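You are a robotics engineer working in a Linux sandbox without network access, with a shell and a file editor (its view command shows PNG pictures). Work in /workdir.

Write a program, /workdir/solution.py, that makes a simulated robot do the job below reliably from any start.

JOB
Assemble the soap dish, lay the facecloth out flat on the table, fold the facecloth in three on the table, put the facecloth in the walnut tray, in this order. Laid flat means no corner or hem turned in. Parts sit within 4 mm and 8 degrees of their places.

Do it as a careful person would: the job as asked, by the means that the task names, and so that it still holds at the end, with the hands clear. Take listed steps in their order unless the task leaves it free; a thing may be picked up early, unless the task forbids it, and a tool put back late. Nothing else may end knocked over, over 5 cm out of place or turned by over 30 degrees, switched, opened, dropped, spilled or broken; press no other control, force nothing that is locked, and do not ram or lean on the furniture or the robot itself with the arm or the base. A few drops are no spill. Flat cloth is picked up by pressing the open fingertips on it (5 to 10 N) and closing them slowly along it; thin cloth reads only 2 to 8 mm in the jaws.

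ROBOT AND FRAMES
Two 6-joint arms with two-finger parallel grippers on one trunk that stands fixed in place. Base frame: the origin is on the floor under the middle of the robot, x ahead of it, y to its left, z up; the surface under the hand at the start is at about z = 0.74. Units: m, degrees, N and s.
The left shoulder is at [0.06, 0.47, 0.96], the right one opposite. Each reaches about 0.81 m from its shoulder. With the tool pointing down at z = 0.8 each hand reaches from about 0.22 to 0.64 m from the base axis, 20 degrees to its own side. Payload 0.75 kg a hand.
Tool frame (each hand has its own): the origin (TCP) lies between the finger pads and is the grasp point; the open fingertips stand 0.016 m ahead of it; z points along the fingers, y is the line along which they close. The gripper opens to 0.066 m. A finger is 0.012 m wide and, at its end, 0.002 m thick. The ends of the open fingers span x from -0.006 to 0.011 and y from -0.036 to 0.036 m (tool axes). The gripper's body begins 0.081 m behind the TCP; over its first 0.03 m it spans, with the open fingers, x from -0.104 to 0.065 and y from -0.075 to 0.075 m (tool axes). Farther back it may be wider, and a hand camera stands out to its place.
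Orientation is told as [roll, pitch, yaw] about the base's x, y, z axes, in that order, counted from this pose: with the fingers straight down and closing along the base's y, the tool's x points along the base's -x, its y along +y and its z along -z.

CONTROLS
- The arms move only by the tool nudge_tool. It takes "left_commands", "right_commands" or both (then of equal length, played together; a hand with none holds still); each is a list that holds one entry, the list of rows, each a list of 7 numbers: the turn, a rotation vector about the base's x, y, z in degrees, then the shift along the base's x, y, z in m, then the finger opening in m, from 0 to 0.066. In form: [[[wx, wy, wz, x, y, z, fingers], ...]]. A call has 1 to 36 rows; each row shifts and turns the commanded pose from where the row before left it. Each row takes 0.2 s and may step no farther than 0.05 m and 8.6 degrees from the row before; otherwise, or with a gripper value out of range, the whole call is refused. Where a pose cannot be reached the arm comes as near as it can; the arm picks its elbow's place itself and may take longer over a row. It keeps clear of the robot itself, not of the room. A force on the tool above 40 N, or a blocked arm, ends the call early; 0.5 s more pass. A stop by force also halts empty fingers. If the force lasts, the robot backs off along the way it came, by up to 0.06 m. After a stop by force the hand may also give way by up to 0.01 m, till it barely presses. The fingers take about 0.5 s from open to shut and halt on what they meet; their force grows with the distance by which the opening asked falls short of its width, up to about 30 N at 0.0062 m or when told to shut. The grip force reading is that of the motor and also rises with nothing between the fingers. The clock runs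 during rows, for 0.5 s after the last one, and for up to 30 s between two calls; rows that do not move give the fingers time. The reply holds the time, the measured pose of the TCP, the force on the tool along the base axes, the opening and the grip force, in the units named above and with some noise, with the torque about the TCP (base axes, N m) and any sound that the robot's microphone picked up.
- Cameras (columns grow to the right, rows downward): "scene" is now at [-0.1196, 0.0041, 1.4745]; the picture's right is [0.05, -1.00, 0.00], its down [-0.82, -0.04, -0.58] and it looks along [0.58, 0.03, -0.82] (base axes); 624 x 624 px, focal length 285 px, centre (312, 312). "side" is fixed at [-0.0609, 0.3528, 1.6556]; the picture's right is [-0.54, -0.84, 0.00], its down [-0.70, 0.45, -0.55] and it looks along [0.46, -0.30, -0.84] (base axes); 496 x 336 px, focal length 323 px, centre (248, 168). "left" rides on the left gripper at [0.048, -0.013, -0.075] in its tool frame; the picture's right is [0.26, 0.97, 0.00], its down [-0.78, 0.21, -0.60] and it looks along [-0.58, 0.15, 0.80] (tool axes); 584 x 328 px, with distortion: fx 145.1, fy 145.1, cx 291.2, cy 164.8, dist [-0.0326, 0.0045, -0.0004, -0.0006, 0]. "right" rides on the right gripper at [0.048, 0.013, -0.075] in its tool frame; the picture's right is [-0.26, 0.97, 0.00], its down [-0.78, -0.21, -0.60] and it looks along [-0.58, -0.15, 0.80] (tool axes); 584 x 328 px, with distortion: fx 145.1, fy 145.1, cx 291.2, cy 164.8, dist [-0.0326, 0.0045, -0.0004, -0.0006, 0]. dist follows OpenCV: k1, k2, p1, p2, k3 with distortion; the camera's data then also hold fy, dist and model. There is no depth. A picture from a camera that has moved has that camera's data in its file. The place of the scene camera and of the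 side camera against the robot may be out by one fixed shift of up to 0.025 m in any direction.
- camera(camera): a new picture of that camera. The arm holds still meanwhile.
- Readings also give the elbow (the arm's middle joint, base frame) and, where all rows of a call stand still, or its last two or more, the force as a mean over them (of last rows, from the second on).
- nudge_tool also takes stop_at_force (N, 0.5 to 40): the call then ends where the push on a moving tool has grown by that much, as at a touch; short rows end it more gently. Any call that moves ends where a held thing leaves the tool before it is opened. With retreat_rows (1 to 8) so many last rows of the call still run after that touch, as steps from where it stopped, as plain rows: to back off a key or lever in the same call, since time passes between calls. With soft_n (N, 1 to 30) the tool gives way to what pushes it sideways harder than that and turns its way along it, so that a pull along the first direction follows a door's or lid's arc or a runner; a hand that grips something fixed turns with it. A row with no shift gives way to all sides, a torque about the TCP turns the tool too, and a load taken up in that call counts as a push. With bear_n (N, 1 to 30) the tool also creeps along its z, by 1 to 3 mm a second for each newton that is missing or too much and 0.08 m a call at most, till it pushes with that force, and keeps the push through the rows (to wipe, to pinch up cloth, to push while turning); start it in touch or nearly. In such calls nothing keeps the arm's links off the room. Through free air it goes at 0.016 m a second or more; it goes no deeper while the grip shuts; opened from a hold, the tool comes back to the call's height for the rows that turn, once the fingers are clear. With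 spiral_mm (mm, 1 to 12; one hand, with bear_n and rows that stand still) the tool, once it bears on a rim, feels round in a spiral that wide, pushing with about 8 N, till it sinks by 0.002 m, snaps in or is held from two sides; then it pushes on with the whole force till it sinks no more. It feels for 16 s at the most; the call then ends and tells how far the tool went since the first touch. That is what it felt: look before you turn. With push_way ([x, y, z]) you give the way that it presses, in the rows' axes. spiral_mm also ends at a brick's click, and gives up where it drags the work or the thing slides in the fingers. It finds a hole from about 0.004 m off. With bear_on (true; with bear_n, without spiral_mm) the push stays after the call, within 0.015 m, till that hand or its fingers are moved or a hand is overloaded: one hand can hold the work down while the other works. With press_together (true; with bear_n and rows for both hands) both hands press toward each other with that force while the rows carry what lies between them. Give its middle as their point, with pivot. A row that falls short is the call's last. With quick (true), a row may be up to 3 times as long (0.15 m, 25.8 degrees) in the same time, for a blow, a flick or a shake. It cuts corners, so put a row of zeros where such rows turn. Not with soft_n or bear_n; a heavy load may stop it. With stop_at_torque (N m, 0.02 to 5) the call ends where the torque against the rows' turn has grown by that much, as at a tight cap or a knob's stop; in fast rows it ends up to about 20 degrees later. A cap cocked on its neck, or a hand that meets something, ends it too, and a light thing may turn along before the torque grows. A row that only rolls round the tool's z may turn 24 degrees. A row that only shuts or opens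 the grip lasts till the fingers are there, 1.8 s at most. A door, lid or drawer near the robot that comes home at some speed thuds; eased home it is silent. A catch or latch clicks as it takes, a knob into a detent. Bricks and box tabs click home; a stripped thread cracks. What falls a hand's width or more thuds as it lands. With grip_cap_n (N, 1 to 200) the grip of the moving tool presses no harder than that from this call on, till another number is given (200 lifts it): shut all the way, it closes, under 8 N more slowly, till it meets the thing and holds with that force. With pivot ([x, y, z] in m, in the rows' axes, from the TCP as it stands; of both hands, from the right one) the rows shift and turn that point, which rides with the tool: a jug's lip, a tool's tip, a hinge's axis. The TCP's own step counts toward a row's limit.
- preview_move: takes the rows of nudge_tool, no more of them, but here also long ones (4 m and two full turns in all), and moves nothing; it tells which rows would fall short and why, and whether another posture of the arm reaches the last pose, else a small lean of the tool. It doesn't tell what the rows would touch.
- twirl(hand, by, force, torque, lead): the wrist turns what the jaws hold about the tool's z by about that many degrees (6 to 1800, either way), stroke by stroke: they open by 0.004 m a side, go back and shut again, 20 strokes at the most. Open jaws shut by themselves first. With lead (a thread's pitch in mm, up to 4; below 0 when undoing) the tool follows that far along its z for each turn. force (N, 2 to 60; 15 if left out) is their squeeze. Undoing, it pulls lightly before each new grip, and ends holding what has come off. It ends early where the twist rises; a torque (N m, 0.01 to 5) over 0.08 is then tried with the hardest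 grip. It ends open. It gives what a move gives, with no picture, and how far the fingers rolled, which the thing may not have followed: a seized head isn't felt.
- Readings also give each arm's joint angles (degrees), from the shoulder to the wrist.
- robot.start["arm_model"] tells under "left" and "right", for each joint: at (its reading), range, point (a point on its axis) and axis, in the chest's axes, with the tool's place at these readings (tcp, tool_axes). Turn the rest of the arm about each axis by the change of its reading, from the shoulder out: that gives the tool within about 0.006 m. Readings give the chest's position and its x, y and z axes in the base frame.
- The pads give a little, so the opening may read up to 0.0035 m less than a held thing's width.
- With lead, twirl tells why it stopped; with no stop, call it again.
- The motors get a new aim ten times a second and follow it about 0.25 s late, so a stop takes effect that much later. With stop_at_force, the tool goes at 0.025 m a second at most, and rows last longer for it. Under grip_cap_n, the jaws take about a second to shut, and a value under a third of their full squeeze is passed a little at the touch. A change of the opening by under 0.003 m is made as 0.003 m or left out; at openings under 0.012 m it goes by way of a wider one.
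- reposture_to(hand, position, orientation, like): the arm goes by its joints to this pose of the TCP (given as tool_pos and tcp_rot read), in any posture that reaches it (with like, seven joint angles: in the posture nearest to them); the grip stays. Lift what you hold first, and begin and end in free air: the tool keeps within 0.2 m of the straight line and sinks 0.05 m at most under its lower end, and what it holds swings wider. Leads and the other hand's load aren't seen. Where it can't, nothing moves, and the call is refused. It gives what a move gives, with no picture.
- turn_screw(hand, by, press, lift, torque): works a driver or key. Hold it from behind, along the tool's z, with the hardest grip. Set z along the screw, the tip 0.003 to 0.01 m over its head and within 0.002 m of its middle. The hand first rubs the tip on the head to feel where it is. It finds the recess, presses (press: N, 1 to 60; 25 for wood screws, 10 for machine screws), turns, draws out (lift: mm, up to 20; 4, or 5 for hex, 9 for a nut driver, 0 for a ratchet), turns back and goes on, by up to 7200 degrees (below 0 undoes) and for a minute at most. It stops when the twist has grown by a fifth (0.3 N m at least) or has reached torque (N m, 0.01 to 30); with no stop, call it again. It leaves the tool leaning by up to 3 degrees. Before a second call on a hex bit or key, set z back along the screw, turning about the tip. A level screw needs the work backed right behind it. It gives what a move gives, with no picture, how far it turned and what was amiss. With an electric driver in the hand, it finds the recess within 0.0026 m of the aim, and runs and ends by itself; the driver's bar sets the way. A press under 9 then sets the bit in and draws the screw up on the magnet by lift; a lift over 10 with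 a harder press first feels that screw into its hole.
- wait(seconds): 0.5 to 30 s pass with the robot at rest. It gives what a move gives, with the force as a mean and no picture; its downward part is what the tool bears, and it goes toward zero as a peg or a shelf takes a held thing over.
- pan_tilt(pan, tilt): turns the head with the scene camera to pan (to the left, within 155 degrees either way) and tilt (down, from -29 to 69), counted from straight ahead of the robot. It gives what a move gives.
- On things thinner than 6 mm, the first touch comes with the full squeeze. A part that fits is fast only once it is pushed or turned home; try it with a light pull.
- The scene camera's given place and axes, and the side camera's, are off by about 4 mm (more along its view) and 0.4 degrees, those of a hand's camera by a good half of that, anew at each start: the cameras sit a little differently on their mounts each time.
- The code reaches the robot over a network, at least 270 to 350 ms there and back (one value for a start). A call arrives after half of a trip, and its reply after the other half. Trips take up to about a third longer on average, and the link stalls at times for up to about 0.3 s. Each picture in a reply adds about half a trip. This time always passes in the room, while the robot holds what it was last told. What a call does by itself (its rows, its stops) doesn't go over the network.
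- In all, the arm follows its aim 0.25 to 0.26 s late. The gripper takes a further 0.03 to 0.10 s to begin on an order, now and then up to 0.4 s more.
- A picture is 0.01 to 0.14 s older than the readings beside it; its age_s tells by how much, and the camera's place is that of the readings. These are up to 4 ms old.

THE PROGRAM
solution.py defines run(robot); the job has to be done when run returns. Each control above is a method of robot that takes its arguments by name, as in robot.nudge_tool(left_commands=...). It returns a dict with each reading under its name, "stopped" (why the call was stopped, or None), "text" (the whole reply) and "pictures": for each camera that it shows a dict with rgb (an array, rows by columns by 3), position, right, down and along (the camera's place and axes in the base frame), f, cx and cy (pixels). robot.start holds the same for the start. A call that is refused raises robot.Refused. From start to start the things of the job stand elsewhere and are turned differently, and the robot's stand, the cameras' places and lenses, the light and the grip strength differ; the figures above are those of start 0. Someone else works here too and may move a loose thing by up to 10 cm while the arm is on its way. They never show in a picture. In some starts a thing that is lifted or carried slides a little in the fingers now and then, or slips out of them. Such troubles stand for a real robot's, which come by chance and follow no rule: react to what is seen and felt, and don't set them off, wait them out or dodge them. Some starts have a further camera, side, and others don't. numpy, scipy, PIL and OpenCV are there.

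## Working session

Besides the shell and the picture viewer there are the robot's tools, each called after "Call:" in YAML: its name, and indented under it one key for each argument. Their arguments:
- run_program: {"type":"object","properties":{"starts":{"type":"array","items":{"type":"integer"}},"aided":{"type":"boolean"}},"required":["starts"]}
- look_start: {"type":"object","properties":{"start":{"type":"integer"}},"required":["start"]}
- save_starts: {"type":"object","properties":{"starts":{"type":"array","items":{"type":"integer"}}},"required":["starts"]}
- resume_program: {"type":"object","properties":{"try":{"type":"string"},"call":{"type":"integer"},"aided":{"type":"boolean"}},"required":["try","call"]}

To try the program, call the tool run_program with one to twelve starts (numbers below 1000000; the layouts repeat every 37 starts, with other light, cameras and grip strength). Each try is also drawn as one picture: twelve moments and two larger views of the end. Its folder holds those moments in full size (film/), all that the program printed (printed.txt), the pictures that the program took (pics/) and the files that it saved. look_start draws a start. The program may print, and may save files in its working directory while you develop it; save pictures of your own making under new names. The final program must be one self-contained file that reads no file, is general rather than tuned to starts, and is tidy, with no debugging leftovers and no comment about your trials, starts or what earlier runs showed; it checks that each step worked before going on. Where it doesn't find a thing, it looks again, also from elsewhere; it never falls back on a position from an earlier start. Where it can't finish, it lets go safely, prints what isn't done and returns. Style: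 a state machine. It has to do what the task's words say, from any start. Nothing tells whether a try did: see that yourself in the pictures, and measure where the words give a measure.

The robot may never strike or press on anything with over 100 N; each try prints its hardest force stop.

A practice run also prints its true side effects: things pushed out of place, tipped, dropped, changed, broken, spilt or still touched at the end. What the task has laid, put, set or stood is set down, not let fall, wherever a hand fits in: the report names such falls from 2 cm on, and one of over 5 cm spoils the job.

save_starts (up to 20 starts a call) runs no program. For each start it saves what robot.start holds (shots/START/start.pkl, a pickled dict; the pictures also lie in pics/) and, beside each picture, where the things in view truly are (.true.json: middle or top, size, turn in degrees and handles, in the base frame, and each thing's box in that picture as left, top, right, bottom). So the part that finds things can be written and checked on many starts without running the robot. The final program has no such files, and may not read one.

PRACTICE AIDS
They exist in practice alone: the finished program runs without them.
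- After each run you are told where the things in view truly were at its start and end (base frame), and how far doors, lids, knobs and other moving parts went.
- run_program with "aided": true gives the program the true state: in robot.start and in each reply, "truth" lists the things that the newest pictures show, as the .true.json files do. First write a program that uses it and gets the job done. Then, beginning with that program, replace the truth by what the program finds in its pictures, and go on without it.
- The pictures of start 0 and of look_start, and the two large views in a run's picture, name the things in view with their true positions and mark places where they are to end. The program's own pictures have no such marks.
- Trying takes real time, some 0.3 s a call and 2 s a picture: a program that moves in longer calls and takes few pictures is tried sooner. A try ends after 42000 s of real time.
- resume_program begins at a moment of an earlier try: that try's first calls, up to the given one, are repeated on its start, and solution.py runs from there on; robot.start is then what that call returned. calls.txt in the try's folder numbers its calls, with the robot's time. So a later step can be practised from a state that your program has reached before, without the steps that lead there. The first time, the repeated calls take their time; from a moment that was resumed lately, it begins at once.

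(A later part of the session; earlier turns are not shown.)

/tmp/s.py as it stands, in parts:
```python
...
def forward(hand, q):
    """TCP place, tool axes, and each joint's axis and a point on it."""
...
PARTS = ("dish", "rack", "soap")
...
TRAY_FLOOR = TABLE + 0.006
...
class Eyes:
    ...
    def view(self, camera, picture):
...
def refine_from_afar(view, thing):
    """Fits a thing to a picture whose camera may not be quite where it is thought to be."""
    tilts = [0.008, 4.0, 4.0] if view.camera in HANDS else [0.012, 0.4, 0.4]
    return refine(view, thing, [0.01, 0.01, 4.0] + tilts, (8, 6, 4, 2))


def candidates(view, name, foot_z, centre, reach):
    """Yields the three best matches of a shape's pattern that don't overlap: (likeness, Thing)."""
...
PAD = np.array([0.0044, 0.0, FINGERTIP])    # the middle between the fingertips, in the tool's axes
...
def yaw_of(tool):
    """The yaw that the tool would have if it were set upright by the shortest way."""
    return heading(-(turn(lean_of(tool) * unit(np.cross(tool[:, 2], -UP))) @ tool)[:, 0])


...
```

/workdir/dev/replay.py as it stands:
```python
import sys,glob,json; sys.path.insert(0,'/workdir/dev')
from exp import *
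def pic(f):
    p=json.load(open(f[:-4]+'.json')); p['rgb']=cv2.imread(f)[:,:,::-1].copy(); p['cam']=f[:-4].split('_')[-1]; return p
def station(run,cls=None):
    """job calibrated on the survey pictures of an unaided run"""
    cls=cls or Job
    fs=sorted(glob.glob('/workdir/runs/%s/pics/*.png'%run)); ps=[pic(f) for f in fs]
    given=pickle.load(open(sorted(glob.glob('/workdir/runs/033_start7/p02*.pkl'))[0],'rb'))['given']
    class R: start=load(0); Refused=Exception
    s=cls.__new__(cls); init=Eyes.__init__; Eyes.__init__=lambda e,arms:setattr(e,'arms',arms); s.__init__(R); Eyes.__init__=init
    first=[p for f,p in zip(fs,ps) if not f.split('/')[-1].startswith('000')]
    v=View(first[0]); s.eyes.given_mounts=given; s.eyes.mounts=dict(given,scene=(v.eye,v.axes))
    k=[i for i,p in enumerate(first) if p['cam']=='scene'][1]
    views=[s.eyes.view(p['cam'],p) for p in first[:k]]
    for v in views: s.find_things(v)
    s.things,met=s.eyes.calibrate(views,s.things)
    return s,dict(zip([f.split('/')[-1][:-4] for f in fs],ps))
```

View /workdir/view/s.png

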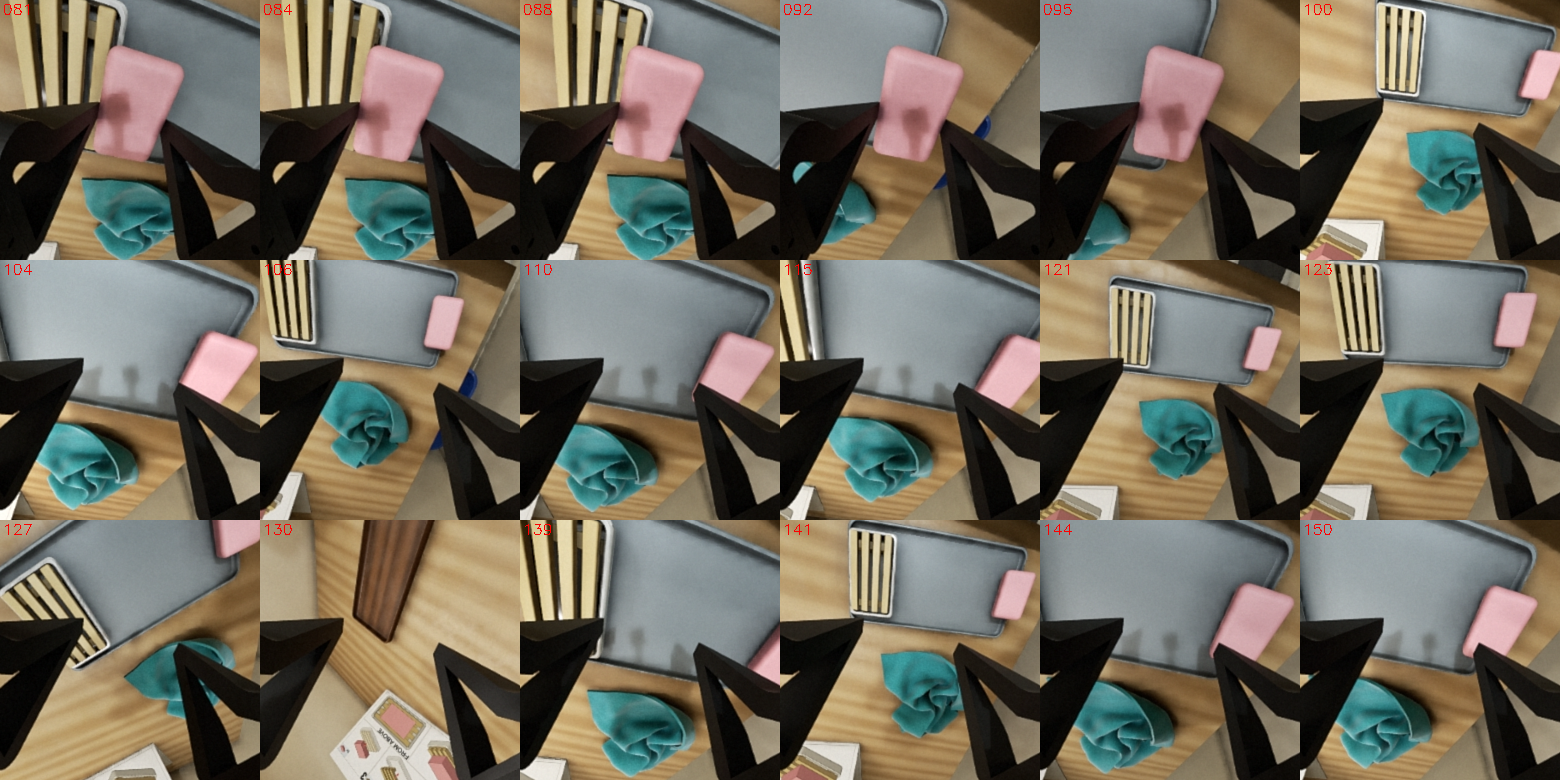

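```bash
cd /workdir && cat > dev/t_650b.py <<'E'
from rerun import *
s,P=station('084_start650')
print({n:(t.foot,round(t.yaw)) for n,t in s.things.items()})
for k,p in P.items():
    if int(k[:3])<95 or p['cam']=='right': continue
    v=s.eyes.view(p['cam'],p)
    if p['cam']=='left':
        pos,tool=forward('left',v.joints+s.arms.offsets['left']); print(k,'tips',pos+tool@PAD,'yaw %.0f'%yaw_of(tool))
        if pos[2]<0.86: continue
    else: print(k)
    for name in PARTS:
        print('     ',name,*['%.2f+%.2f/2 %s |'%(l,refine_from_afar(v,t)[0],t.foot[:2]) for l,t in candidates(v,name,TRAY_FLOOR,(0.31,0.25),0.2)])
    if int(k[:3])>150: break
E
cd dev && python3 t_650b.py 2>&1 | cut -c1-200
```

```text
{'soap': (array([0.293, 0.419, 0.746]), 7), 'dish': (array([0.315, 0.231, 0.746]), 7), 'rack': (array([0.303, 0.33 , 0.746]), 7), 'grey tray': (array([0.304, 0.318, 0.74 ]), 7), 'walnut tray': (array(
Traceback (most recent call last):
  File "/workdir/dev/t_650b.py", line 8, in <module>
    pos,tool=forward('left',v.joints+s.arms.offsets['left']); print(k,'tips',pos+tool@PAD,'yaw %.0f'%yaw_of(tool))
    ^^^^^^^^
ValueError: too many values to unpack (expected 2)
```

```bash
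cd /workdir/dev && sed -i "s/s.arms.offsets\['left'\]); print/s.arms.offsets['left'])[:2]; print/" t_650b.py && python3 t_650b.py 2>&1 | cut -c1-200
```

```text
{'soap': (array([0.293, 0.419, 0.746]), 7), 'dish': (array([0.315, 0.231, 0.746]), 7), 'rack': (array([0.303, 0.33 , 0.746]), 7), 'grey tray': (array([0.304, 0.318, 0.74 ]), 7), 'walnut tray': (array(
095_left tips [0.292 0.417 0.771] yaw 7
100_left tips [0.369 0.229 0.924] yaw -0
      dish 0.64+0.65/2 [0.311 0.26 ] | 0.65+0.70/2 [0.303 0.336] | 0.50+0.47/2 [0.348 0.274] |
      rack 0.58+0.88/2 [0.322 0.177] | 0.45+0.09/2 [0.213 0.342] | 0.50+0.26/2 [0.218 0.45 ] |
      soap 0.49+0.74/2 [0.29  0.423] | 0.33+0.74/2 [0.289 0.435] | 0.37+0.10/2 [0.287 0.447] |
104_left tips [0.301 0.336 0.804] yaw 6
106_left tips [0.358 0.336 0.929] yaw 1
      dish 0.63+0.49/2 [0.284 0.287] | 0.56+0.27/2 [0.334 0.291] | 0.56+0.58/2 [0.311 0.26 ] |
      rack 0.48+0.97/2 [0.322 0.173] | 0.49+0.13/2 [0.327 0.107] | 0.43+0.58/2 [0.214 0.442] |
      soap 0.47+0.97/2 [0.293 0.413] | 0.36+0.00/2 [0.412 0.466] | 0.38+0.00/2 [0.405 0.45 ] |
110_left tips [0.3   0.336 0.805] yaw 5
112_scene
      dish 0.51+0.24/2 [0.265 0.259] | 0.48+0.58/2 [0.345 0.266] | 0.48+0.58/2 [0.36  0.257] |
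      rack 0.62+1.00/2 [0.323 0.181] | 0.32+0.24/2 [0.315 0.108] | 0.31+0.36/2 [0.389 0.459] |
      soap 0.46+0.76/2 [0.296 0.417] | 0.34+0.33/2 [0.229 0.458] | 0.29+0.58/2 [0.325 0.429] |
115_left tips [0.308 0.304 0.818] yaw 6
118_scene
      dish 0.51+0.23/2 [0.265 0.259] | 0.48+0.58/2 [0.345 0.266] | 0.48+0.58/2 [0.36  0.257] |
      rack 0.62+1.00/2 [0.323 0.181] | 0.32+0.24/2 [0.317 0.108] | 0.31+0.39/2 [0.389 0.459] |
      soap 0.46+0.75/2 [0.296 0.417] | 0.34+0.35/2 [0.229 0.458] | 0.29+0.56/2 [0.325 0.429] |
121_left tips [0.349 0.238 0.937] yaw -0
      dish 0.63+0.66/2 [0.311 0.262] | 0.54+0.45/2 [0.3   0.341] | 0.51+0.40/2 [0.345 0.276] |
      rack 0.60+0.85/2 [0.32  0.177] | 0.43+0.07/2 [0.327 0.111] | 0.42+0.45/2 [0.216 0.436] |
      soap 0.49+0.85/2 [0.292 0.421] | 0.33+0.26/2 [0.29  0.436] | 0.35+0.40/2 [0.289 0.447] |
123_left tips [0.365 0.287 0.916] yaw -5
      dish 0.66+0.51/2 [0.311 0.262] | 0.61+0.57/2 [0.303 0.336] | 0.56+0.57/2 [0.302 0.344] |
      rack 0.50+0.39/2 [0.218 0.439] | 0.49+0.91/2 [0.324 0.175] | 0.44+0.16/2 [0.343 0.111] |
      soap 0.48+1.00/2 [0.29  0.419] | 0.37+0.00/2 [0.418 0.415] | 0.36+0.00/2 [0.41  0.403] |
127_left tips [0.331 0.241 0.862] yaw -35
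      dish 0.66+0.53/2 [0.311 0.26 ] | 0.52+0.52/2 [0.311 0.258] | 0.49+0.29/2 [0.344 0.274] |
      rack 0.39+0.02/2 [0.215 0.1  ] | 0.32+0.05/2 [0.434 0.12 ] | 0.31+0.06/2 [0.487 0.159] |
      soap 0.40+0.23/2 [0.307 0.416] | 0.27+0.22/2 [0.399 0.249] | 0.26+0.00/2 [0.353 0.034] |
130_left tips [ 0.384 -0.085  1.016] yaw 1
      dish 0.42+0.00/2 [0.279 0.114] | 0.43+0.00/2 [0.283 0.113] | 0.43+0.00/2 [0.284 0.107] |
      rack 0.38+0.13/2 [0.345 0.088] | 0.38+0.01/2 [0.413 0.066] | 0.44+0.15/2 [0.419 0.165] |
      soap 0.25+0.00/2 [0.454 0.278] | 0.24+0.00/2 [0.455 0.273] | 0.24+0.00/2 [0.455 0.269] |
135_scene
      dish 0.51+0.22/2 [0.265 0.259] | 0.48+0.58/2 [0.345 0.266] | 0.48+0.58/2 [0.36  0.257] |
      rack 0.62+1.00/2 [0.323 0.181] | 0.32+0.25/2 [0.317 0.108] | 0.31+0.35/2 [0.389 0.459] |
      soap 0.46+0.76/2 [0.296 0.417] | 0.34+0.32/2 [0.229 0.458] | 0.29+0.56/2 [0.325 0.429] |
139_left tips [0.312 0.256 0.807] yaw 7
141_left tips [0.369 0.246 0.928] yaw -1
      dish 0.64+0.63/2 [0.311 0.26 ] | 0.60+0.63/2 [0.303 0.336] | 0.53+0.63/2 [0.302 0.344] |
      rack 0.55+0.97/2 [0.322 0.177] | 0.46+0.29/2 [0.215 0.433] | 0.51+0.11/2 [0.214 0.32 ] |
      soap 0.49+0.74/2 [0.29  0.421] | 0.33+0.04/2 [0.412 0.213] | 0.32+0.22/2 [0.288 0.437] |
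144_left tips [0.307 0.344 0.805] yaw 6
147_scene
      dish 0.51+0.24/2 [0.265 0.259] | 0.48+0.58/2 [0.345 0.266] | 0.48+0.58/2 [0.36  0.257] |
      rack 0.62+1.00/2 [0.323 0.181] | 0.32+0.25/2 [0.317 0.108] | 0.31+0.35/2 [0.389 0.459] |
      soap 0.46+0.78/2 [0.296 0.417] | 0.34+0.32/2 [0.229 0.458] | 0.29+0.53/2 [0.325 0.429] |
150_left tips [0.302 0.346 0.816] yaw 6
152_scene
      dish 0.51+0.24/2 [0.265 0.259] | 0.48+0.58/2 [0.344 0.268] | 0.49+0.58/2 [0.357 0.265] |
      rack 0.62+1.00/2 [0.323 0.181] | 0.32+0.15/2 [0.317 0.108] | 0.31+0.35/2 [0.389 0.459] |
      soap 0.46+0.78/2 [0.296 0.417] | 0.34+0.31/2 [0.229 0.458] | 0.29+0.58/2 [0.325 0.429] |
```

```bash
cd /workdir && ls && ls dev && md5sum solution.py /tmp/s.py && wc -l solution.py dev/[a-i]_*.py
```

```text
__pycache__
cal
dev
pics
runs
shots
solution.py
start0
view
__pycache__
a_motion.py
asm_cache.pkl
b_vision.py
baseline1.py.txt
c_eyes.py
cache.py
d_cloth.py
dbg.py
e_base.py
ed.py
exp.py
f_handle.py
g_spread.py
h_dish.py
i_job.py
join.py
last_joined.txt
lib0.py
poses.pkl
replay.py
rerun.py
sheet.py
summary.txt
t_409.py
t_600.py
t_600b.py
t_645.py
t_650.py
t_650b.py
t_asm.py
t_blobs.py
t_cache.py
t_cal.py
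t_col.py
t_con.py
t_end.py
t_ends.py
t_final.py
t_find.py
t_finger.py
t_finger2.py
t_first.py
t_fit.py
t_flat.py
t_flat2.py
t_flat3.py
t_flat4.py
t_flipreach.py
t_gain.py
t_gain2.py
t_gain3.py
t_glare.py
t_hang.py
t_heap.py
t_hem.py
t_jump.py
t_leaf.py
t_margin.py
t_mess.py
t_mess2.py
t_miss.py
t_miss2.py
t_out.py
t_over.py
t_over2.py
t_over3.py
t_over4.py
t_over5.py
t_over6.py
t_place.py
t_plan.py
t_rack.py
t_re.py
t_reach.py
t_rec.py
t_rec2.py
t_round.py
t_search.py
t_seq.py
t_shape.py
t_soap.py
t_soapfit.py
t_soapq.py
t_soapvar.py
t_spot.py
t_stay.py
t_swing.py
t_things.py
t_vote.py
t_vote2.py
t_vote3.py
t_vote4.py
t_white.py
t_x.py
util.py
v24.py.txt
v36.py.txt
v76
v76.py.txt
x_dish.py
x_drop.py
x_force.py
x_full.py
x_over.py
x_res.py
x_tour.py
d83b9aabaae75ba02385dc9fb24a5c61  solution.py
d83b9aabaae75ba02385dc9fb24a5c61  /tmp/s.py
  1927 solution.py
   245 dev/a_motion.py
   422 dev/b_vision.py
   146 dev/c_eyes.py
   138 dev/d_cloth.py
   104 dev/e_base.py
   181 dev/f_handle.py
   222 dev/g_spread.py
   339 dev/h_dish.py
   159 dev/i_job.py
  3883 total
```

```bash
cd /workdir && sed -n 1,520p solution.py
```

```text
"""Assembles the soap dish, lays the facecloth flat, folds it in three and puts it in the walnut tray."""
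import contextlib
import copy
import functools
import itertools

import cv2
import numpy as np
from scipy import ndimage, spatial
from scipy.spatial.transform import Rotation

HANDS = ("left", "right")
SIGN = {"left": 1, "right": -1}
UP = np.array([0.0, 0.0, 1.0])

# ---------------------------------------------------------------- the arms

SHOULDER = {"left": np.array([0.06, 0.47, 0.96]), "right": np.array([0.06, -0.47, 0.96])}
UPPER_ARM, UPPER_ARM_BEND, FOREARM, TOOL_LENGTH = 0.30585, 11.227, 0.3, 0.1997
FINGERTIP = 0.016
OPEN = 0.066
JOINT_GIVE = np.array([0.40, 0.47, 0.24, 2.5, 1.15, 2.5])                # degrees per N m
FRICTION_RISING = np.array([-0.25, -1.45, -1.4, -0.05, -0.25, -0.04])   # N m, refined on the way
FRICTION_FALLING = np.array([0.2, 2.6, 1.85, 0.05, 0.25, 0.02])


def unit(v):
    v = np.asarray(v, float)
    return v / max(np.linalg.norm(v), 1e-12)


def heading(v):
    return float(np.degrees(np.arctan2(v[1], v[0])))


def way(degrees):
    return np.array([np.cos(np.radians(degrees)), np.sin(np.radians(degrees))])


def wrap(degrees, period=360.0):
    return (degrees + period / 2) % period - period / 2


def at(xy, z):
    return np.array([xy[0], xy[1], z], float)


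def turn(vector):
    return Rotation.from_rotvec(vector, degrees=True).as_matrix()


def turn_between(start, end):
    return Rotation.from_matrix(end @ start.T).as_rotvec(degrees=True)


def rot_z(degrees):
    c, s = way(degrees)
    return np.array([[c, -s, 0], [s, c, 0], [0, 0, 1.0]])


def rot_y(degrees):
    c, s = way(degrees)
    return np.array([[c, 0, s], [0, 1.0, 0], [-s, 0, c]])


def pointing(yaw, lean=0.0, toward=0.0):
    """Tool axes with the fingers down, turned by yaw, their tips then leant toward a heading."""
    c, s = way(toward)
    return turn(lean * np.array([s, -c, 0.0])) @ rot_z(yaw) @ np.diag([-1.0, 1.0, -1.0])


def forward(hand, q):
    """TCP place, tool axes, and each joint's axis and a point on it."""
    waist = rot_z(q[0])
    elbow = SHOULDER[hand] + UPPER_ARM * (waist @ rot_y(q[1] + UPPER_ARM_BEND))[:, 2]
    forearm = waist @ rot_y(q[1] + q[2])
    wrist = elbow + FOREARM * forearm[:, 2]
    rolled = forearm @ rot_z(q[3])
    tool = rolled @ rot_y(q[4]) @ rot_z(q[5])
    axes = np.array([UP, waist[:, 1], waist[:, 1], forearm[:, 2], rolled[:, 1], tool[:, 2]])
    points = np.array([SHOULDER[hand], SHOULDER[hand], elbow, wrist, wrist, wrist])
    return wrist + TOOL_LENGTH * tool[:, 2], tool, axes, points


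def inverse(hand, position, tool):
    w = position - TOOL_LENGTH * tool[:, 2] - SHOULDER[hand]
    d = np.linalg.norm(w)
    slope = np.degrees(np.arctan2(np.hypot(w[0], w[1]), w[2]))
    above = np.degrees(np.arccos(np.clip((UPPER_ARM**2 + d * d - FOREARM**2) / (2 * UPPER_ARM * d), -1, 1)))
    below = np.degrees(np.arccos(np.clip((FOREARM**2 + d * d - UPPER_ARM**2) / (2 * FOREARM * d), -1, 1)))
    shoulder = slope - above - UPPER_ARM_BEND
    m = (rot_z(heading(w)) @ rot_y(slope + below)).T @ tool
    return np.array([heading(w), shoulder, slope + below - shoulder, heading(m[:2, 2]),
                     np.degrees(np.arccos(np.clip(m[2, 2], -1, 1))), heading([-m[2, 0], m[2, 1]])])


def lean_of(tool):
    return float(np.degrees(np.arccos(np.clip(-tool[2, 2], -1, 1))))


def reachable(hand, position, tool):
    """Whether the joints keep clear of their limits; the shoulder comes nearer to its own once the tool leans far."""
    q = inverse(hand, position, tool)
    shoulder = np.interp(lean_of(tool), (28, 42), (60, 67))
    return -60 < q[1] < shoulder and 42 < q[2] < 160 and abs(q[3]) < 120 and 15 < q[4] < 116 and abs(q[5]) < 165


def reaching(hand, position, yaw, lean=0):
    """The most upright tool axes with this yaw that the arm can hold at a place."""
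    outward = heading(position - SHOULDER[hand])
    for degrees in range(lean, 85):
        tool = pointing(yaw, degrees, outward)
        if reachable(hand, position, tool):
            return tool
    return pointing(yaw, 60, outward)


class Arms:
    """Moves both hands along paths, leading each joint by what its friction holds back."""

    def __init__(self, robot):
        self.robot = robot
        self.reply = robot.start
        self.offsets = {h: np.zeros(6) for h in HANDS}
        self.jaw = {h: 0.0 if self.reply[h + "_gripper_force"] > 8 else min(self.width(h), OPEN) for h in HANDS}
        self.friction = {h: {1: FRICTION_RISING.copy(), -1: FRICTION_FALLING.copy()} for h in HANDS}

    def joints(self, hand):
        """The joint angles as the motors read them."""
        turned = Rotation.from_euler("xyz", self.reply[hand + "_tcp_rot"], degrees=True).as_matrix()
        return inverse(hand, np.array(self.reply[hand + "_tool_pos"], float), turned @ pointing(0))

    def pose(self, hand):
        return forward(hand, self.joints(hand) + self.offsets[hand])[:2]

    def position(self, hand):
        return self.pose(hand)[0]

    def tool(self, hand):
        return self.pose(hand)[1]

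    def width(self, hand):
        return float(self.reply[hand + "_grip_width"])

    def torques(self, hand):
        _, _, axes, points = forward(hand, self.joints(hand))
        arm = np.cross(axes[:3], points[3] - points[:3]) @ np.array(self.reply[hand + "_force"], float)
        return np.r_[arm, axes[3:] @ np.array(self.reply[hand + "_wrist_torque"], float)]

    def send(self, rows, **options):
        count = max(len(r) for r in rows.values())
        rows = {h: [[float(x) for x in row] for row in r] + [[0.0] * 6 + [float(r[-1][6])]] * (count - len(r))
                for h, r in rows.items()}
        for first in range(0, count, 36):
            part = {h: r[first:first + 36] for h, r in rows.items()}
            self.reply = self.robot.nudge_tool(**{h + "_commands": [r] for h, r in part.items()}, **options)
            self.jaw.update({h: r[-1][6] for h, r in part.items()})
            if self.reply["stopped"] or "out of reach" in self.reply["text"]:
                return False
        return True

    def wait(self, seconds):
        self.reply = self.robot.wait(seconds=seconds)

    def unflip(self, hand, position, tool):
        """Takes an arm whose wrist is straight or bent the wrong way to a pose, in its usual posture."""
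        if self.reply[hand + "_joint angles"][5] < 8:
            mirror = -SIGN[hand]
            like = np.insert(inverse(hand, position, tool) * [mirror, 1, 1, mirror, 1, mirror], 2, 0)
            turned = Rotation.from_matrix(tool @ pointing(0).T).as_euler("xyz", degrees=True)
            with contextlib.suppress(self.robot.Refused):
                self.reply = self.robot.reposture_to(hand=hand, position=position.tolist(),
                                                     orientation=turned.tolist(), like=like.tolist())

    def follow(self, paths, step=0.025, twist=6.0, jaw=None, settle=False, free=True, ease=1, **options):
        """paths: for each hand the same number of (position, tool axes), passed together."""
        poses = {h: [self.pose(h)] for h in paths}
        for goals in zip(*paths.values()):
            legs = {h: (poses[h][-1], p - poses[h][-1][0], turn_between(poses[h][-1][1], tool))
                    for h, (p, tool) in zip(paths, goals)}
            count = int(np.ceil(max(max(np.linalg.norm(shift) / step, np.linalg.norm(spin) / twist, 1e-6)
                                    for _, shift, spin in legs.values())))
            for h, ((p, tool), shift, spin) in legs.items():
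                poses[h] += [(p + shift * k / count, turn(spin * k / count) @ tool) for k in range(1, count + 1)]
        rows, runs = {}, {}
        for h in paths:
            rows[h], runs[h] = self.lead(h, poses[h])
        rows = self.within_limits(rows, ease)
        rows = {h: [list(s) + [self.jaw[h] if jaw is None else jaw] for s in r] for h, r in rows.items()}
        done = self.send(rows, **options)
        if settle:
            self.wait(0.5)
        if done and free:
            for h in paths:
                torques = self.torques(h)
                for j in np.flatnonzero(np.abs(runs[h]) > (0.8 if settle else 3.0)):
                    known = self.friction[h][int(np.sign(runs[h][j]))]
                    known[j] += (0.8 if settle else 0.3) * np.clip(torques[j] - known[j], -0.6, 0.6)
        return done

    def lead(self, hand, poses):
        """Steps of the commanded pose that make the real one pass these poses; each joint's last run."""
        lag = -JOINT_GIVE * self.torques(hand)
        rising, falling = (-JOINT_GIVE * self.friction[hand][s] for s in (1, -1))
        q = inverse(hand, *poses[0]) - self.offsets[hand]
        position, tool = forward(hand, q + lag)[:2]
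        steps, run = [], np.zeros(6)
        for pose in poses[1:]:
            change = wrap(inverse(hand, *pose) - self.offsets[hand] - q)
            q = q + change
            run = np.where(run * change > 0, run + change, change)
            lag = np.clip(lag, falling, rising)
            lag = lag + (np.where(change > 0, rising, falling) - lag) * np.minimum(np.abs(change) / 0.25, 1.0)
            new_position, new_tool = forward(hand, q + lag)[:2]
            steps.append(np.r_[turn_between(tool, new_tool), new_position - position])
            position, tool = new_position, new_tool
        return steps, run

    @staticmethod
    def within_limits(rows, ease):
        cut = {h: [] for h in rows}
        for steps in zip(*rows.values()):
            count = int(max(max(np.linalg.norm(s[:3]) / 8.4, np.linalg.norm(s[3:]) / 0.048) for s in steps)) + ease
            for h, s in zip(rows, steps):
                cut[h] += [s / count] * count
        return cut

    def go(self, goals, within=None, tries=3, **options):
        """Moves each hand to a (position, tool axes); with `within`, corrects till it is that near."""
        done = self.follow({h: [g] for h, g in goals.items()}, **options)
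        for _ in range(tries if within and done else 0):
            off = {h: [g] for h, g in goals.items() if np.linalg.norm(self.position(h) - g[0]) > within}
            if not off:
                break
            self.follow(off)
        return done

    def jaws(self, hands, opening, rows=1, **options):
        return self.send({h: [[0.0] * 6 + [w] for w in np.linspace(self.jaw[h], opening, rows + 1)[1:]]
                          for h in hands}, **options)


# ---------------------------------------------------------------- pictures

TABLE = 0.74
FARTHEST = 0.72
MIDDLE, DEPTH = 0.4, 0.19       # things are looked for this near to this x, between the robot's deck and the leaflet
MIX = np.array([[1 / 3, 2, 0], [1 / 3, -2, 2], [1 / 3, 0, -2]], np.float32)


def shades(rgb):
    """Brightness, redness and yellowness on a log scale, where light and colour cast only add."""
    return np.log(np.asarray(rgb, np.float32) + 12) @ MIX


class View:
    """A picture with its camera. The rows of `axes` are the picture's right, down and along."""

    def __init__(self, picture):
        self.rgb = np.asarray(picture["rgb"], np.float32)
        self.shades = shades(cv2.GaussianBlur(self.rgb, (0, 0), 0.6))
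        self.eye = np.array(picture["position"], float)
        u, _, v = np.linalg.svd(np.array([picture["right"], picture["down"], picture["along"]], float))
        self.axes = u @ v
        self.lens = np.array([[picture["f"], 0, picture["cx"] - 0.5],
                              [0, picture.get("fy", picture["f"]), picture["cy"] - 0.5], [0, 0, 1]])
        self.dist = np.array(picture.get("dist", np.zeros(5)), float)
        self.clear = np.ones(self.rgb.shape[:2], np.float32)

    def posed(self, eye, axes):
        view = copy.copy(self)
        view.eye, view.axes = eye, axes
        return view

    def hide_fingers(self):
        """Marks the black fingers, which reach in from the lower edge of a hand camera's picture."""
        dark = (cv2.blur(self.rgb, (3, 3)).max(2) < 62).astype(np.uint8)
        dark[:int(0.3 * len(dark))] = 0
        bulk = cv2.morphologyEx(dark, cv2.MORPH_OPEN, np.ones((9, 9), np.uint8))
        labels = cv2.connectedComponents(bulk)[1]
        fingers = np.isin(labels, labels[-12][labels[-12] > 0]).astype(np.uint8)
        for _ in range(14):
            fingers = cv2.dilate(fingers, np.ones((3, 3), np.uint8)) & dark
        self.clear = 1.0 - cv2.dilate(fingers, np.ones((7, 7), np.uint8)).astype(np.float32)

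    def without(self, *things):
        """The same view with whatever lies behind these things hidden."""
        view = copy.copy(self)
        view.clear = self.clear.copy()
        for thing in things:
            rim = thing.shape.sides()[0]
            pixels = self.pixels(thing.foot + np.vstack([rim, rim + thing.shape.size[2] * UP]) @ thing.axes.T)
            hull = cv2.convexHull(np.int32(np.round(pixels)))
            cv2.polylines(cv2.fillConvexPoly(view.clear, hull, 0.0), [hull], True, 0.0, 3)
        return view

    def in_sight(self, thing):
        """The share of a thing's outline that nothing hides."""
        points, _, _, weights = thing.shape.outline((self.eye - thing.foot) @ thing.axes)
        clear = self.sample(self.clear, self.pixels(thing.foot + points @ thing.axes.T)[None])[0] > 0.99
        return weights[clear].sum() / weights.sum()

    def shows(self, thing):
        return self.sample(self.clear, self.pixels(np.c_[thing.corners(), [thing.foot[2]] * 4])[None]).sum() > 1.5

    def wood(self):
        """The shades of the bare table top in this picture."""
        pixels = Plan((0.45, 0.0), 0.4, 0.008).pixels(self, TABLE)
        seen = self.sample(self.shades, pixels)[self.sample(self.clear, pixels) > 0.9]
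        wood = seen[(seen[:, 0] > 4.6) & (seen[:, 2] > 0.15)]
        return np.median(wood, axis=0) if len(wood) > 50 else shades(WOOD)

    def pixels(self, points, eye=None, axes=None):
        d = (np.asarray(points, float) - (self.eye if eye is None else eye)) @ (self.axes if axes is None else axes).T
        depth = np.maximum(d[..., 2], 0.3 * np.hypot(d[..., 0], d[..., 1]) + 1e-9)
        x, y = d[..., 0] / depth, d[..., 1] / depth
        k1, k2, p1, p2, k3 = self.dist
        r2 = x * x + y * y
        gain = 1 + r2 * (k1 + r2 * (k2 + r2 * k3))
        x, y = x * gain + 2 * p1 * x * y + p2 * (r2 + 2 * x * x), y * gain + p1 * (r2 + 2 * y * y) + 2 * p2 * x * y
        return np.stack([self.lens[0, 0] * x + self.lens[0, 2], self.lens[1, 1] * y + self.lens[1, 2]], -1)

    def on_level(self, pixels, z):
        flat = cv2.undistortPoints(np.asarray(pixels, float).reshape(-1, 1, 2), self.lens, self.dist)[:, 0]
        rays = np.c_[flat, np.ones(len(flat))] @ self.axes
        return self.eye + rays * ((z - self.eye[2]) / np.minimum(rays[:, 2:], -1e-3))

    def sample(self, image, pixels):
        pixels = np.asarray(pixels, np.float32)
        return cv2.remap(image, pixels[..., 0], pixels[..., 1], cv2.INTER_LINEAR, borderValue=0)


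class Plan:
    """A square of the table seen from straight above: rows run along x, columns along y."""

    def __init__(self, centre, half, grain, yaw=0.0):
        self.centre, self.grain = np.array(centre[:2], float), grain
        self.middle = int(round(half / grain))
        self.turn = rot_z(yaw)[:2, :2]

    def places(self, cells):
        return self.centre + (np.asarray(cells, float) - self.middle) * self.grain @ self.turn.T

    def cells(self, places):
        return (np.asarray(places, float)[..., :2] - self.centre) @ self.turn / self.grain + self.middle

    def grid(self):
        return self.places(np.moveaxis(np.indices((2 * self.middle + 1,) * 2), 0, -1))

    def beyond(self, first, shape):
        """Which cells of a block lie where no thing is looked for."""
        return np.abs(self.places(first + np.moveaxis(np.indices(shape), 0, -1))[..., 0] - MIDDLE) > DEPTH

    def pixels(self, view, z):
        grid = self.grid()
        return view.pixels(np.dstack([grid, np.full(grid.shape[:2], z)]))


# ---------------------------------------------------------------- rigid things

GREY, WOOD, WHITE, SHADOW = (130, 133, 138), (205, 170, 120), (232, 229, 225), (50, 48, 45)


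class Shape:
    """A rounded box standing on its foot. `tell` weighs the shades so that the box is the higher."""

    def __init__(self, size, colour, tell, corner, rounding=0.0, taper=0.0, grounds=(GREY, WOOD)):
        self.size, self.colour, self.tell = np.array(size), colour, np.array(tell, np.float32)
        self.corner, self.rounding, self.taper, self.grounds = corner, rounding, taper, grounds
        self.count = (self.size / 2 - corner) / 0.002

    def profile(self, colours, wood):
        """From the colours along lines across its outline, a value that falls where they leave it."""
        return colours / colours.max(1, keepdims=True) @ MIX @ self.tell

    def pattern(self, x, y, ground):
        inside = (np.abs(x) < self.size[0] / 2) & (np.abs(y) < self.size[1] / 2)
        return np.where(inside[..., None], self.colour, ground)

    def sides(self):
        """Points of the footprint's straight sides and their outward normals."""
        points, normals = [], []
        for k in (0, 1):
            run = self.size[1 - k] / 2 - self.corner
            along = np.linspace(-run, run, int(np.clip(round(self.count[1 - k]), 8, 30)))
            for sign in (-1, 1):
                points.append(np.outer(along, np.eye(3)[1 - k]) + sign * self.size[k] / 2 * np.eye(3)[k])
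                normals.append(np.tile(sign * np.eye(3)[k], (len(along), 1)))
        return np.vstack(points), np.vstack(normals)

    def outline(self, eye):
        """Points of the outline seen from `eye`, their tangents, outward normals and weights."""
        points, normals = self.sides()
        top = points + (self.size[2] - self.rounding) * UP - self.rounding * normals
        foot = points + self.rounding * UP - (self.rounding + self.taper) * normals
        tangents = np.cross(UP, normals)
        facing = np.einsum("ij,ij->i", np.cross(tangents, top - foot), eye - top) > 0
        core = np.where(facing[:, None], foot, top)
        across = np.cross(tangents, eye - core)
        across /= np.linalg.norm(across, axis=1, keepdims=True)
        return core + self.rounding * across, tangents, across, np.where(facing, 0.35, 1.0)


class Slats(Shape):
    """The rack: four slats on two cross bars."""
    WIDTH, PITCH, THICKNESS = 0.010, 0.016, 0.008
    SLATS, BAR = (np.arange(4) - 1.5) * PITCH, 0.04     # from the rack's middle to theirs

    def profile(self, colours, wood):
        _, red, yellow = np.moveaxis(np.log(colours) @ MIX - wood, -1, 0)
        bamboo = colours.mean(-1) * np.clip((yellow + 0.55) / 0.45, 0, 1)
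        return bamboo / np.maximum(bamboo.max(1, keepdims=True), 0.5 * np.exp(wood[0]))

    def pattern(self, x, y, ground):
        inside = (np.abs(x) < self.size[0] / 2) & (np.abs(y) < self.size[1] / 2)
        slat = np.abs(y % self.PITCH - self.PITCH / 2) < self.WIDTH / 2
        gap = 0.75 * np.array(SHADOW) + 0.25 * np.array(ground)
        return np.where(inside[..., None], np.where(slat[..., None], self.colour, gap), ground)

    def upper_edges(self):
        """Points round the slats' tops, each with its outward normal."""
        edges = []
        for middle, sign in itertools.product(self.SLATS, (-1, 1)):
            side, end, top = middle + sign * self.WIDTH / 2, sign * self.size[0] / 2, self.size[2]
            edges += [([x, side, top], [0, sign, 0]) for x in np.linspace(-0.048, 0.048, 14)]
            edges += [([end, middle + y, top], [sign, 0, 0]) for y in (-0.002, 0, 0.002)]
        return np.array(edges)

    def lower_edges(self):
        """The same for its underside: the slats between the cross bars, the bars' ends, their outer sides."""
        edges = []
        for sign in (-1, 1):
            edges += [([x, middle + sign * self.WIDTH / 2, self.size[2] - self.THICKNESS], [0, sign, 0])
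                      for middle in self.SLATS for x in np.linspace(-0.028, 0.028, 9)]
            edges += [([bar + x, sign * self.size[1] / 2, 0], [0, sign, 0])
                      for bar in (-self.BAR, self.BAR) for x in np.linspace(-0.003, 0.003, 6)]
            edges += [([sign * (self.BAR + self.WIDTH / 2), gap + y, 0], [sign, 0, 0])
                      for gap in (-self.PITCH, 0, self.PITCH) for y in (-0.001, 0, 0.001)]
        return np.array(edges)

    def outline(self, eye):
        points, normals = np.moveaxis(self.lower_edges if eye[2] < 0 else self.upper_edges, 1, 0)
        facing = np.einsum("ij,ij->i", normals, eye - points) > 0.004
        return points, np.cross(UP, normals), normals, np.where(facing, 0.15, 1.0) * (1 + 2 * np.abs(normals[:, 0]))


class Bar(Shape):
    """The soap, told by its pink, or by the white to which glare burns it."""

    def profile(self, colours, wood):
        burnt = np.clip((colours.min(-1) - 240) / 24, 0, 1)
        return np.maximum(np.log(colours) @ MIX @ self.tell, -0.05) + 0.18 * burnt


class Fingertips:
    """The edges of the open fingers near their tips, in the tool's axes."""

    @staticmethod
    def profile(colours, wood):
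        return -(colours / colours.max(1, keepdims=True)).mean(-1)

    @staticmethod
    def outline(eye):
        far, near = np.array([-0.0006, 0.0324, 0.015]), np.array([0.0094, 0.0326, 0.015])
        lines = [(far, near, (0, 0, 1), np.linspace(0.3, 0.7, 4)),
                 (far, (-0.0122, 0.0355, -0.02), (-1, 0, 0), np.linspace(0.1, 0.8, 8)),
                 (near, (0.0112, 0.048, -0.004), (1, 0, 0), np.linspace(0.15, 0.8, 8))]
        rows = [(mirror * (start + share * (end - start)), mirror * unit(end - start), outward)
                for mirror in np.array([[1, 1, 1], [1, -1, 1]])
                for start, end, outward, shares in lines for share in shares]
        return *np.moveaxis(np.array(rows), 1, 0), np.ones(len(rows))


SHAPES = {
    "fingertips": Fingertips,
    "dish": Shape((0.1177, 0.0694, 0.0183), WHITE, (1.0, 0.0, -0.6), 0.012, 0.001, 0.002),
    "rack": Slats((0.105, 0.058, 0.0203), (215, 190, 130), (0.8, 0.0, 0.6), 0.0, grounds=(GREY, WOOD, WHITE)),
    "soap": Bar((0.0745, 0.0463, 0.024), (232, 170, 175), (0.0, 1.0, -0.6), 0.009, 0.0057),
    "grey tray": Shape((0.150, 0.290, 0.013), GREY, (0.0, -0.4, -0.8), 0.02, 0.001, 0.003, (WOOD,)),
    "walnut tray": Shape((0.348, 0.188, 0.025), (110, 75, 58), (-0.5, 0.9, -0.5), 0.025, 0.002, 0.001, (WOOD,)),
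}


class Thing:
    """A shape at a place: `foot` is the middle of its underside, `axes` its own axes as columns."""

    def __init__(self, name, foot, axes):
        self.name, self.shape = name, SHAPES[name]
        self.foot, self.axes = np.array(foot, float), axes

    @property
    def yaw(self):
        return wrap(heading(self.axes[:, 0]), 180)

    @property
    def tilt(self):
        return float(np.degrees(np.arccos(min(abs(self.axes[2, 2]), 1.0))))

    @property
    def top(self):
        return self.foot + self.shape.size[2] * self.axes[:, 2]

    @property
    def on_its_back(self):
        return self.axes[2, 2] < 0

    def level(self, z):
        return Thing(self.name, at(self.foot, z), rot_z(self.yaw))

    def turned_over(self):
        return Thing(self.name, self.top, self.axes * [1, -1, -1])

    def moved(self, by):
        """The thing moved by x, y, yaw and, if they are given, by z, roll and pitch."""
        x, y, yaw, z, roll, pitch = np.r_[by, np.zeros(6 - len(by))]
        return Thing(self.name, self.foot + [x, y, z], turn([roll, pitch, yaw]) @ self.axes)
```

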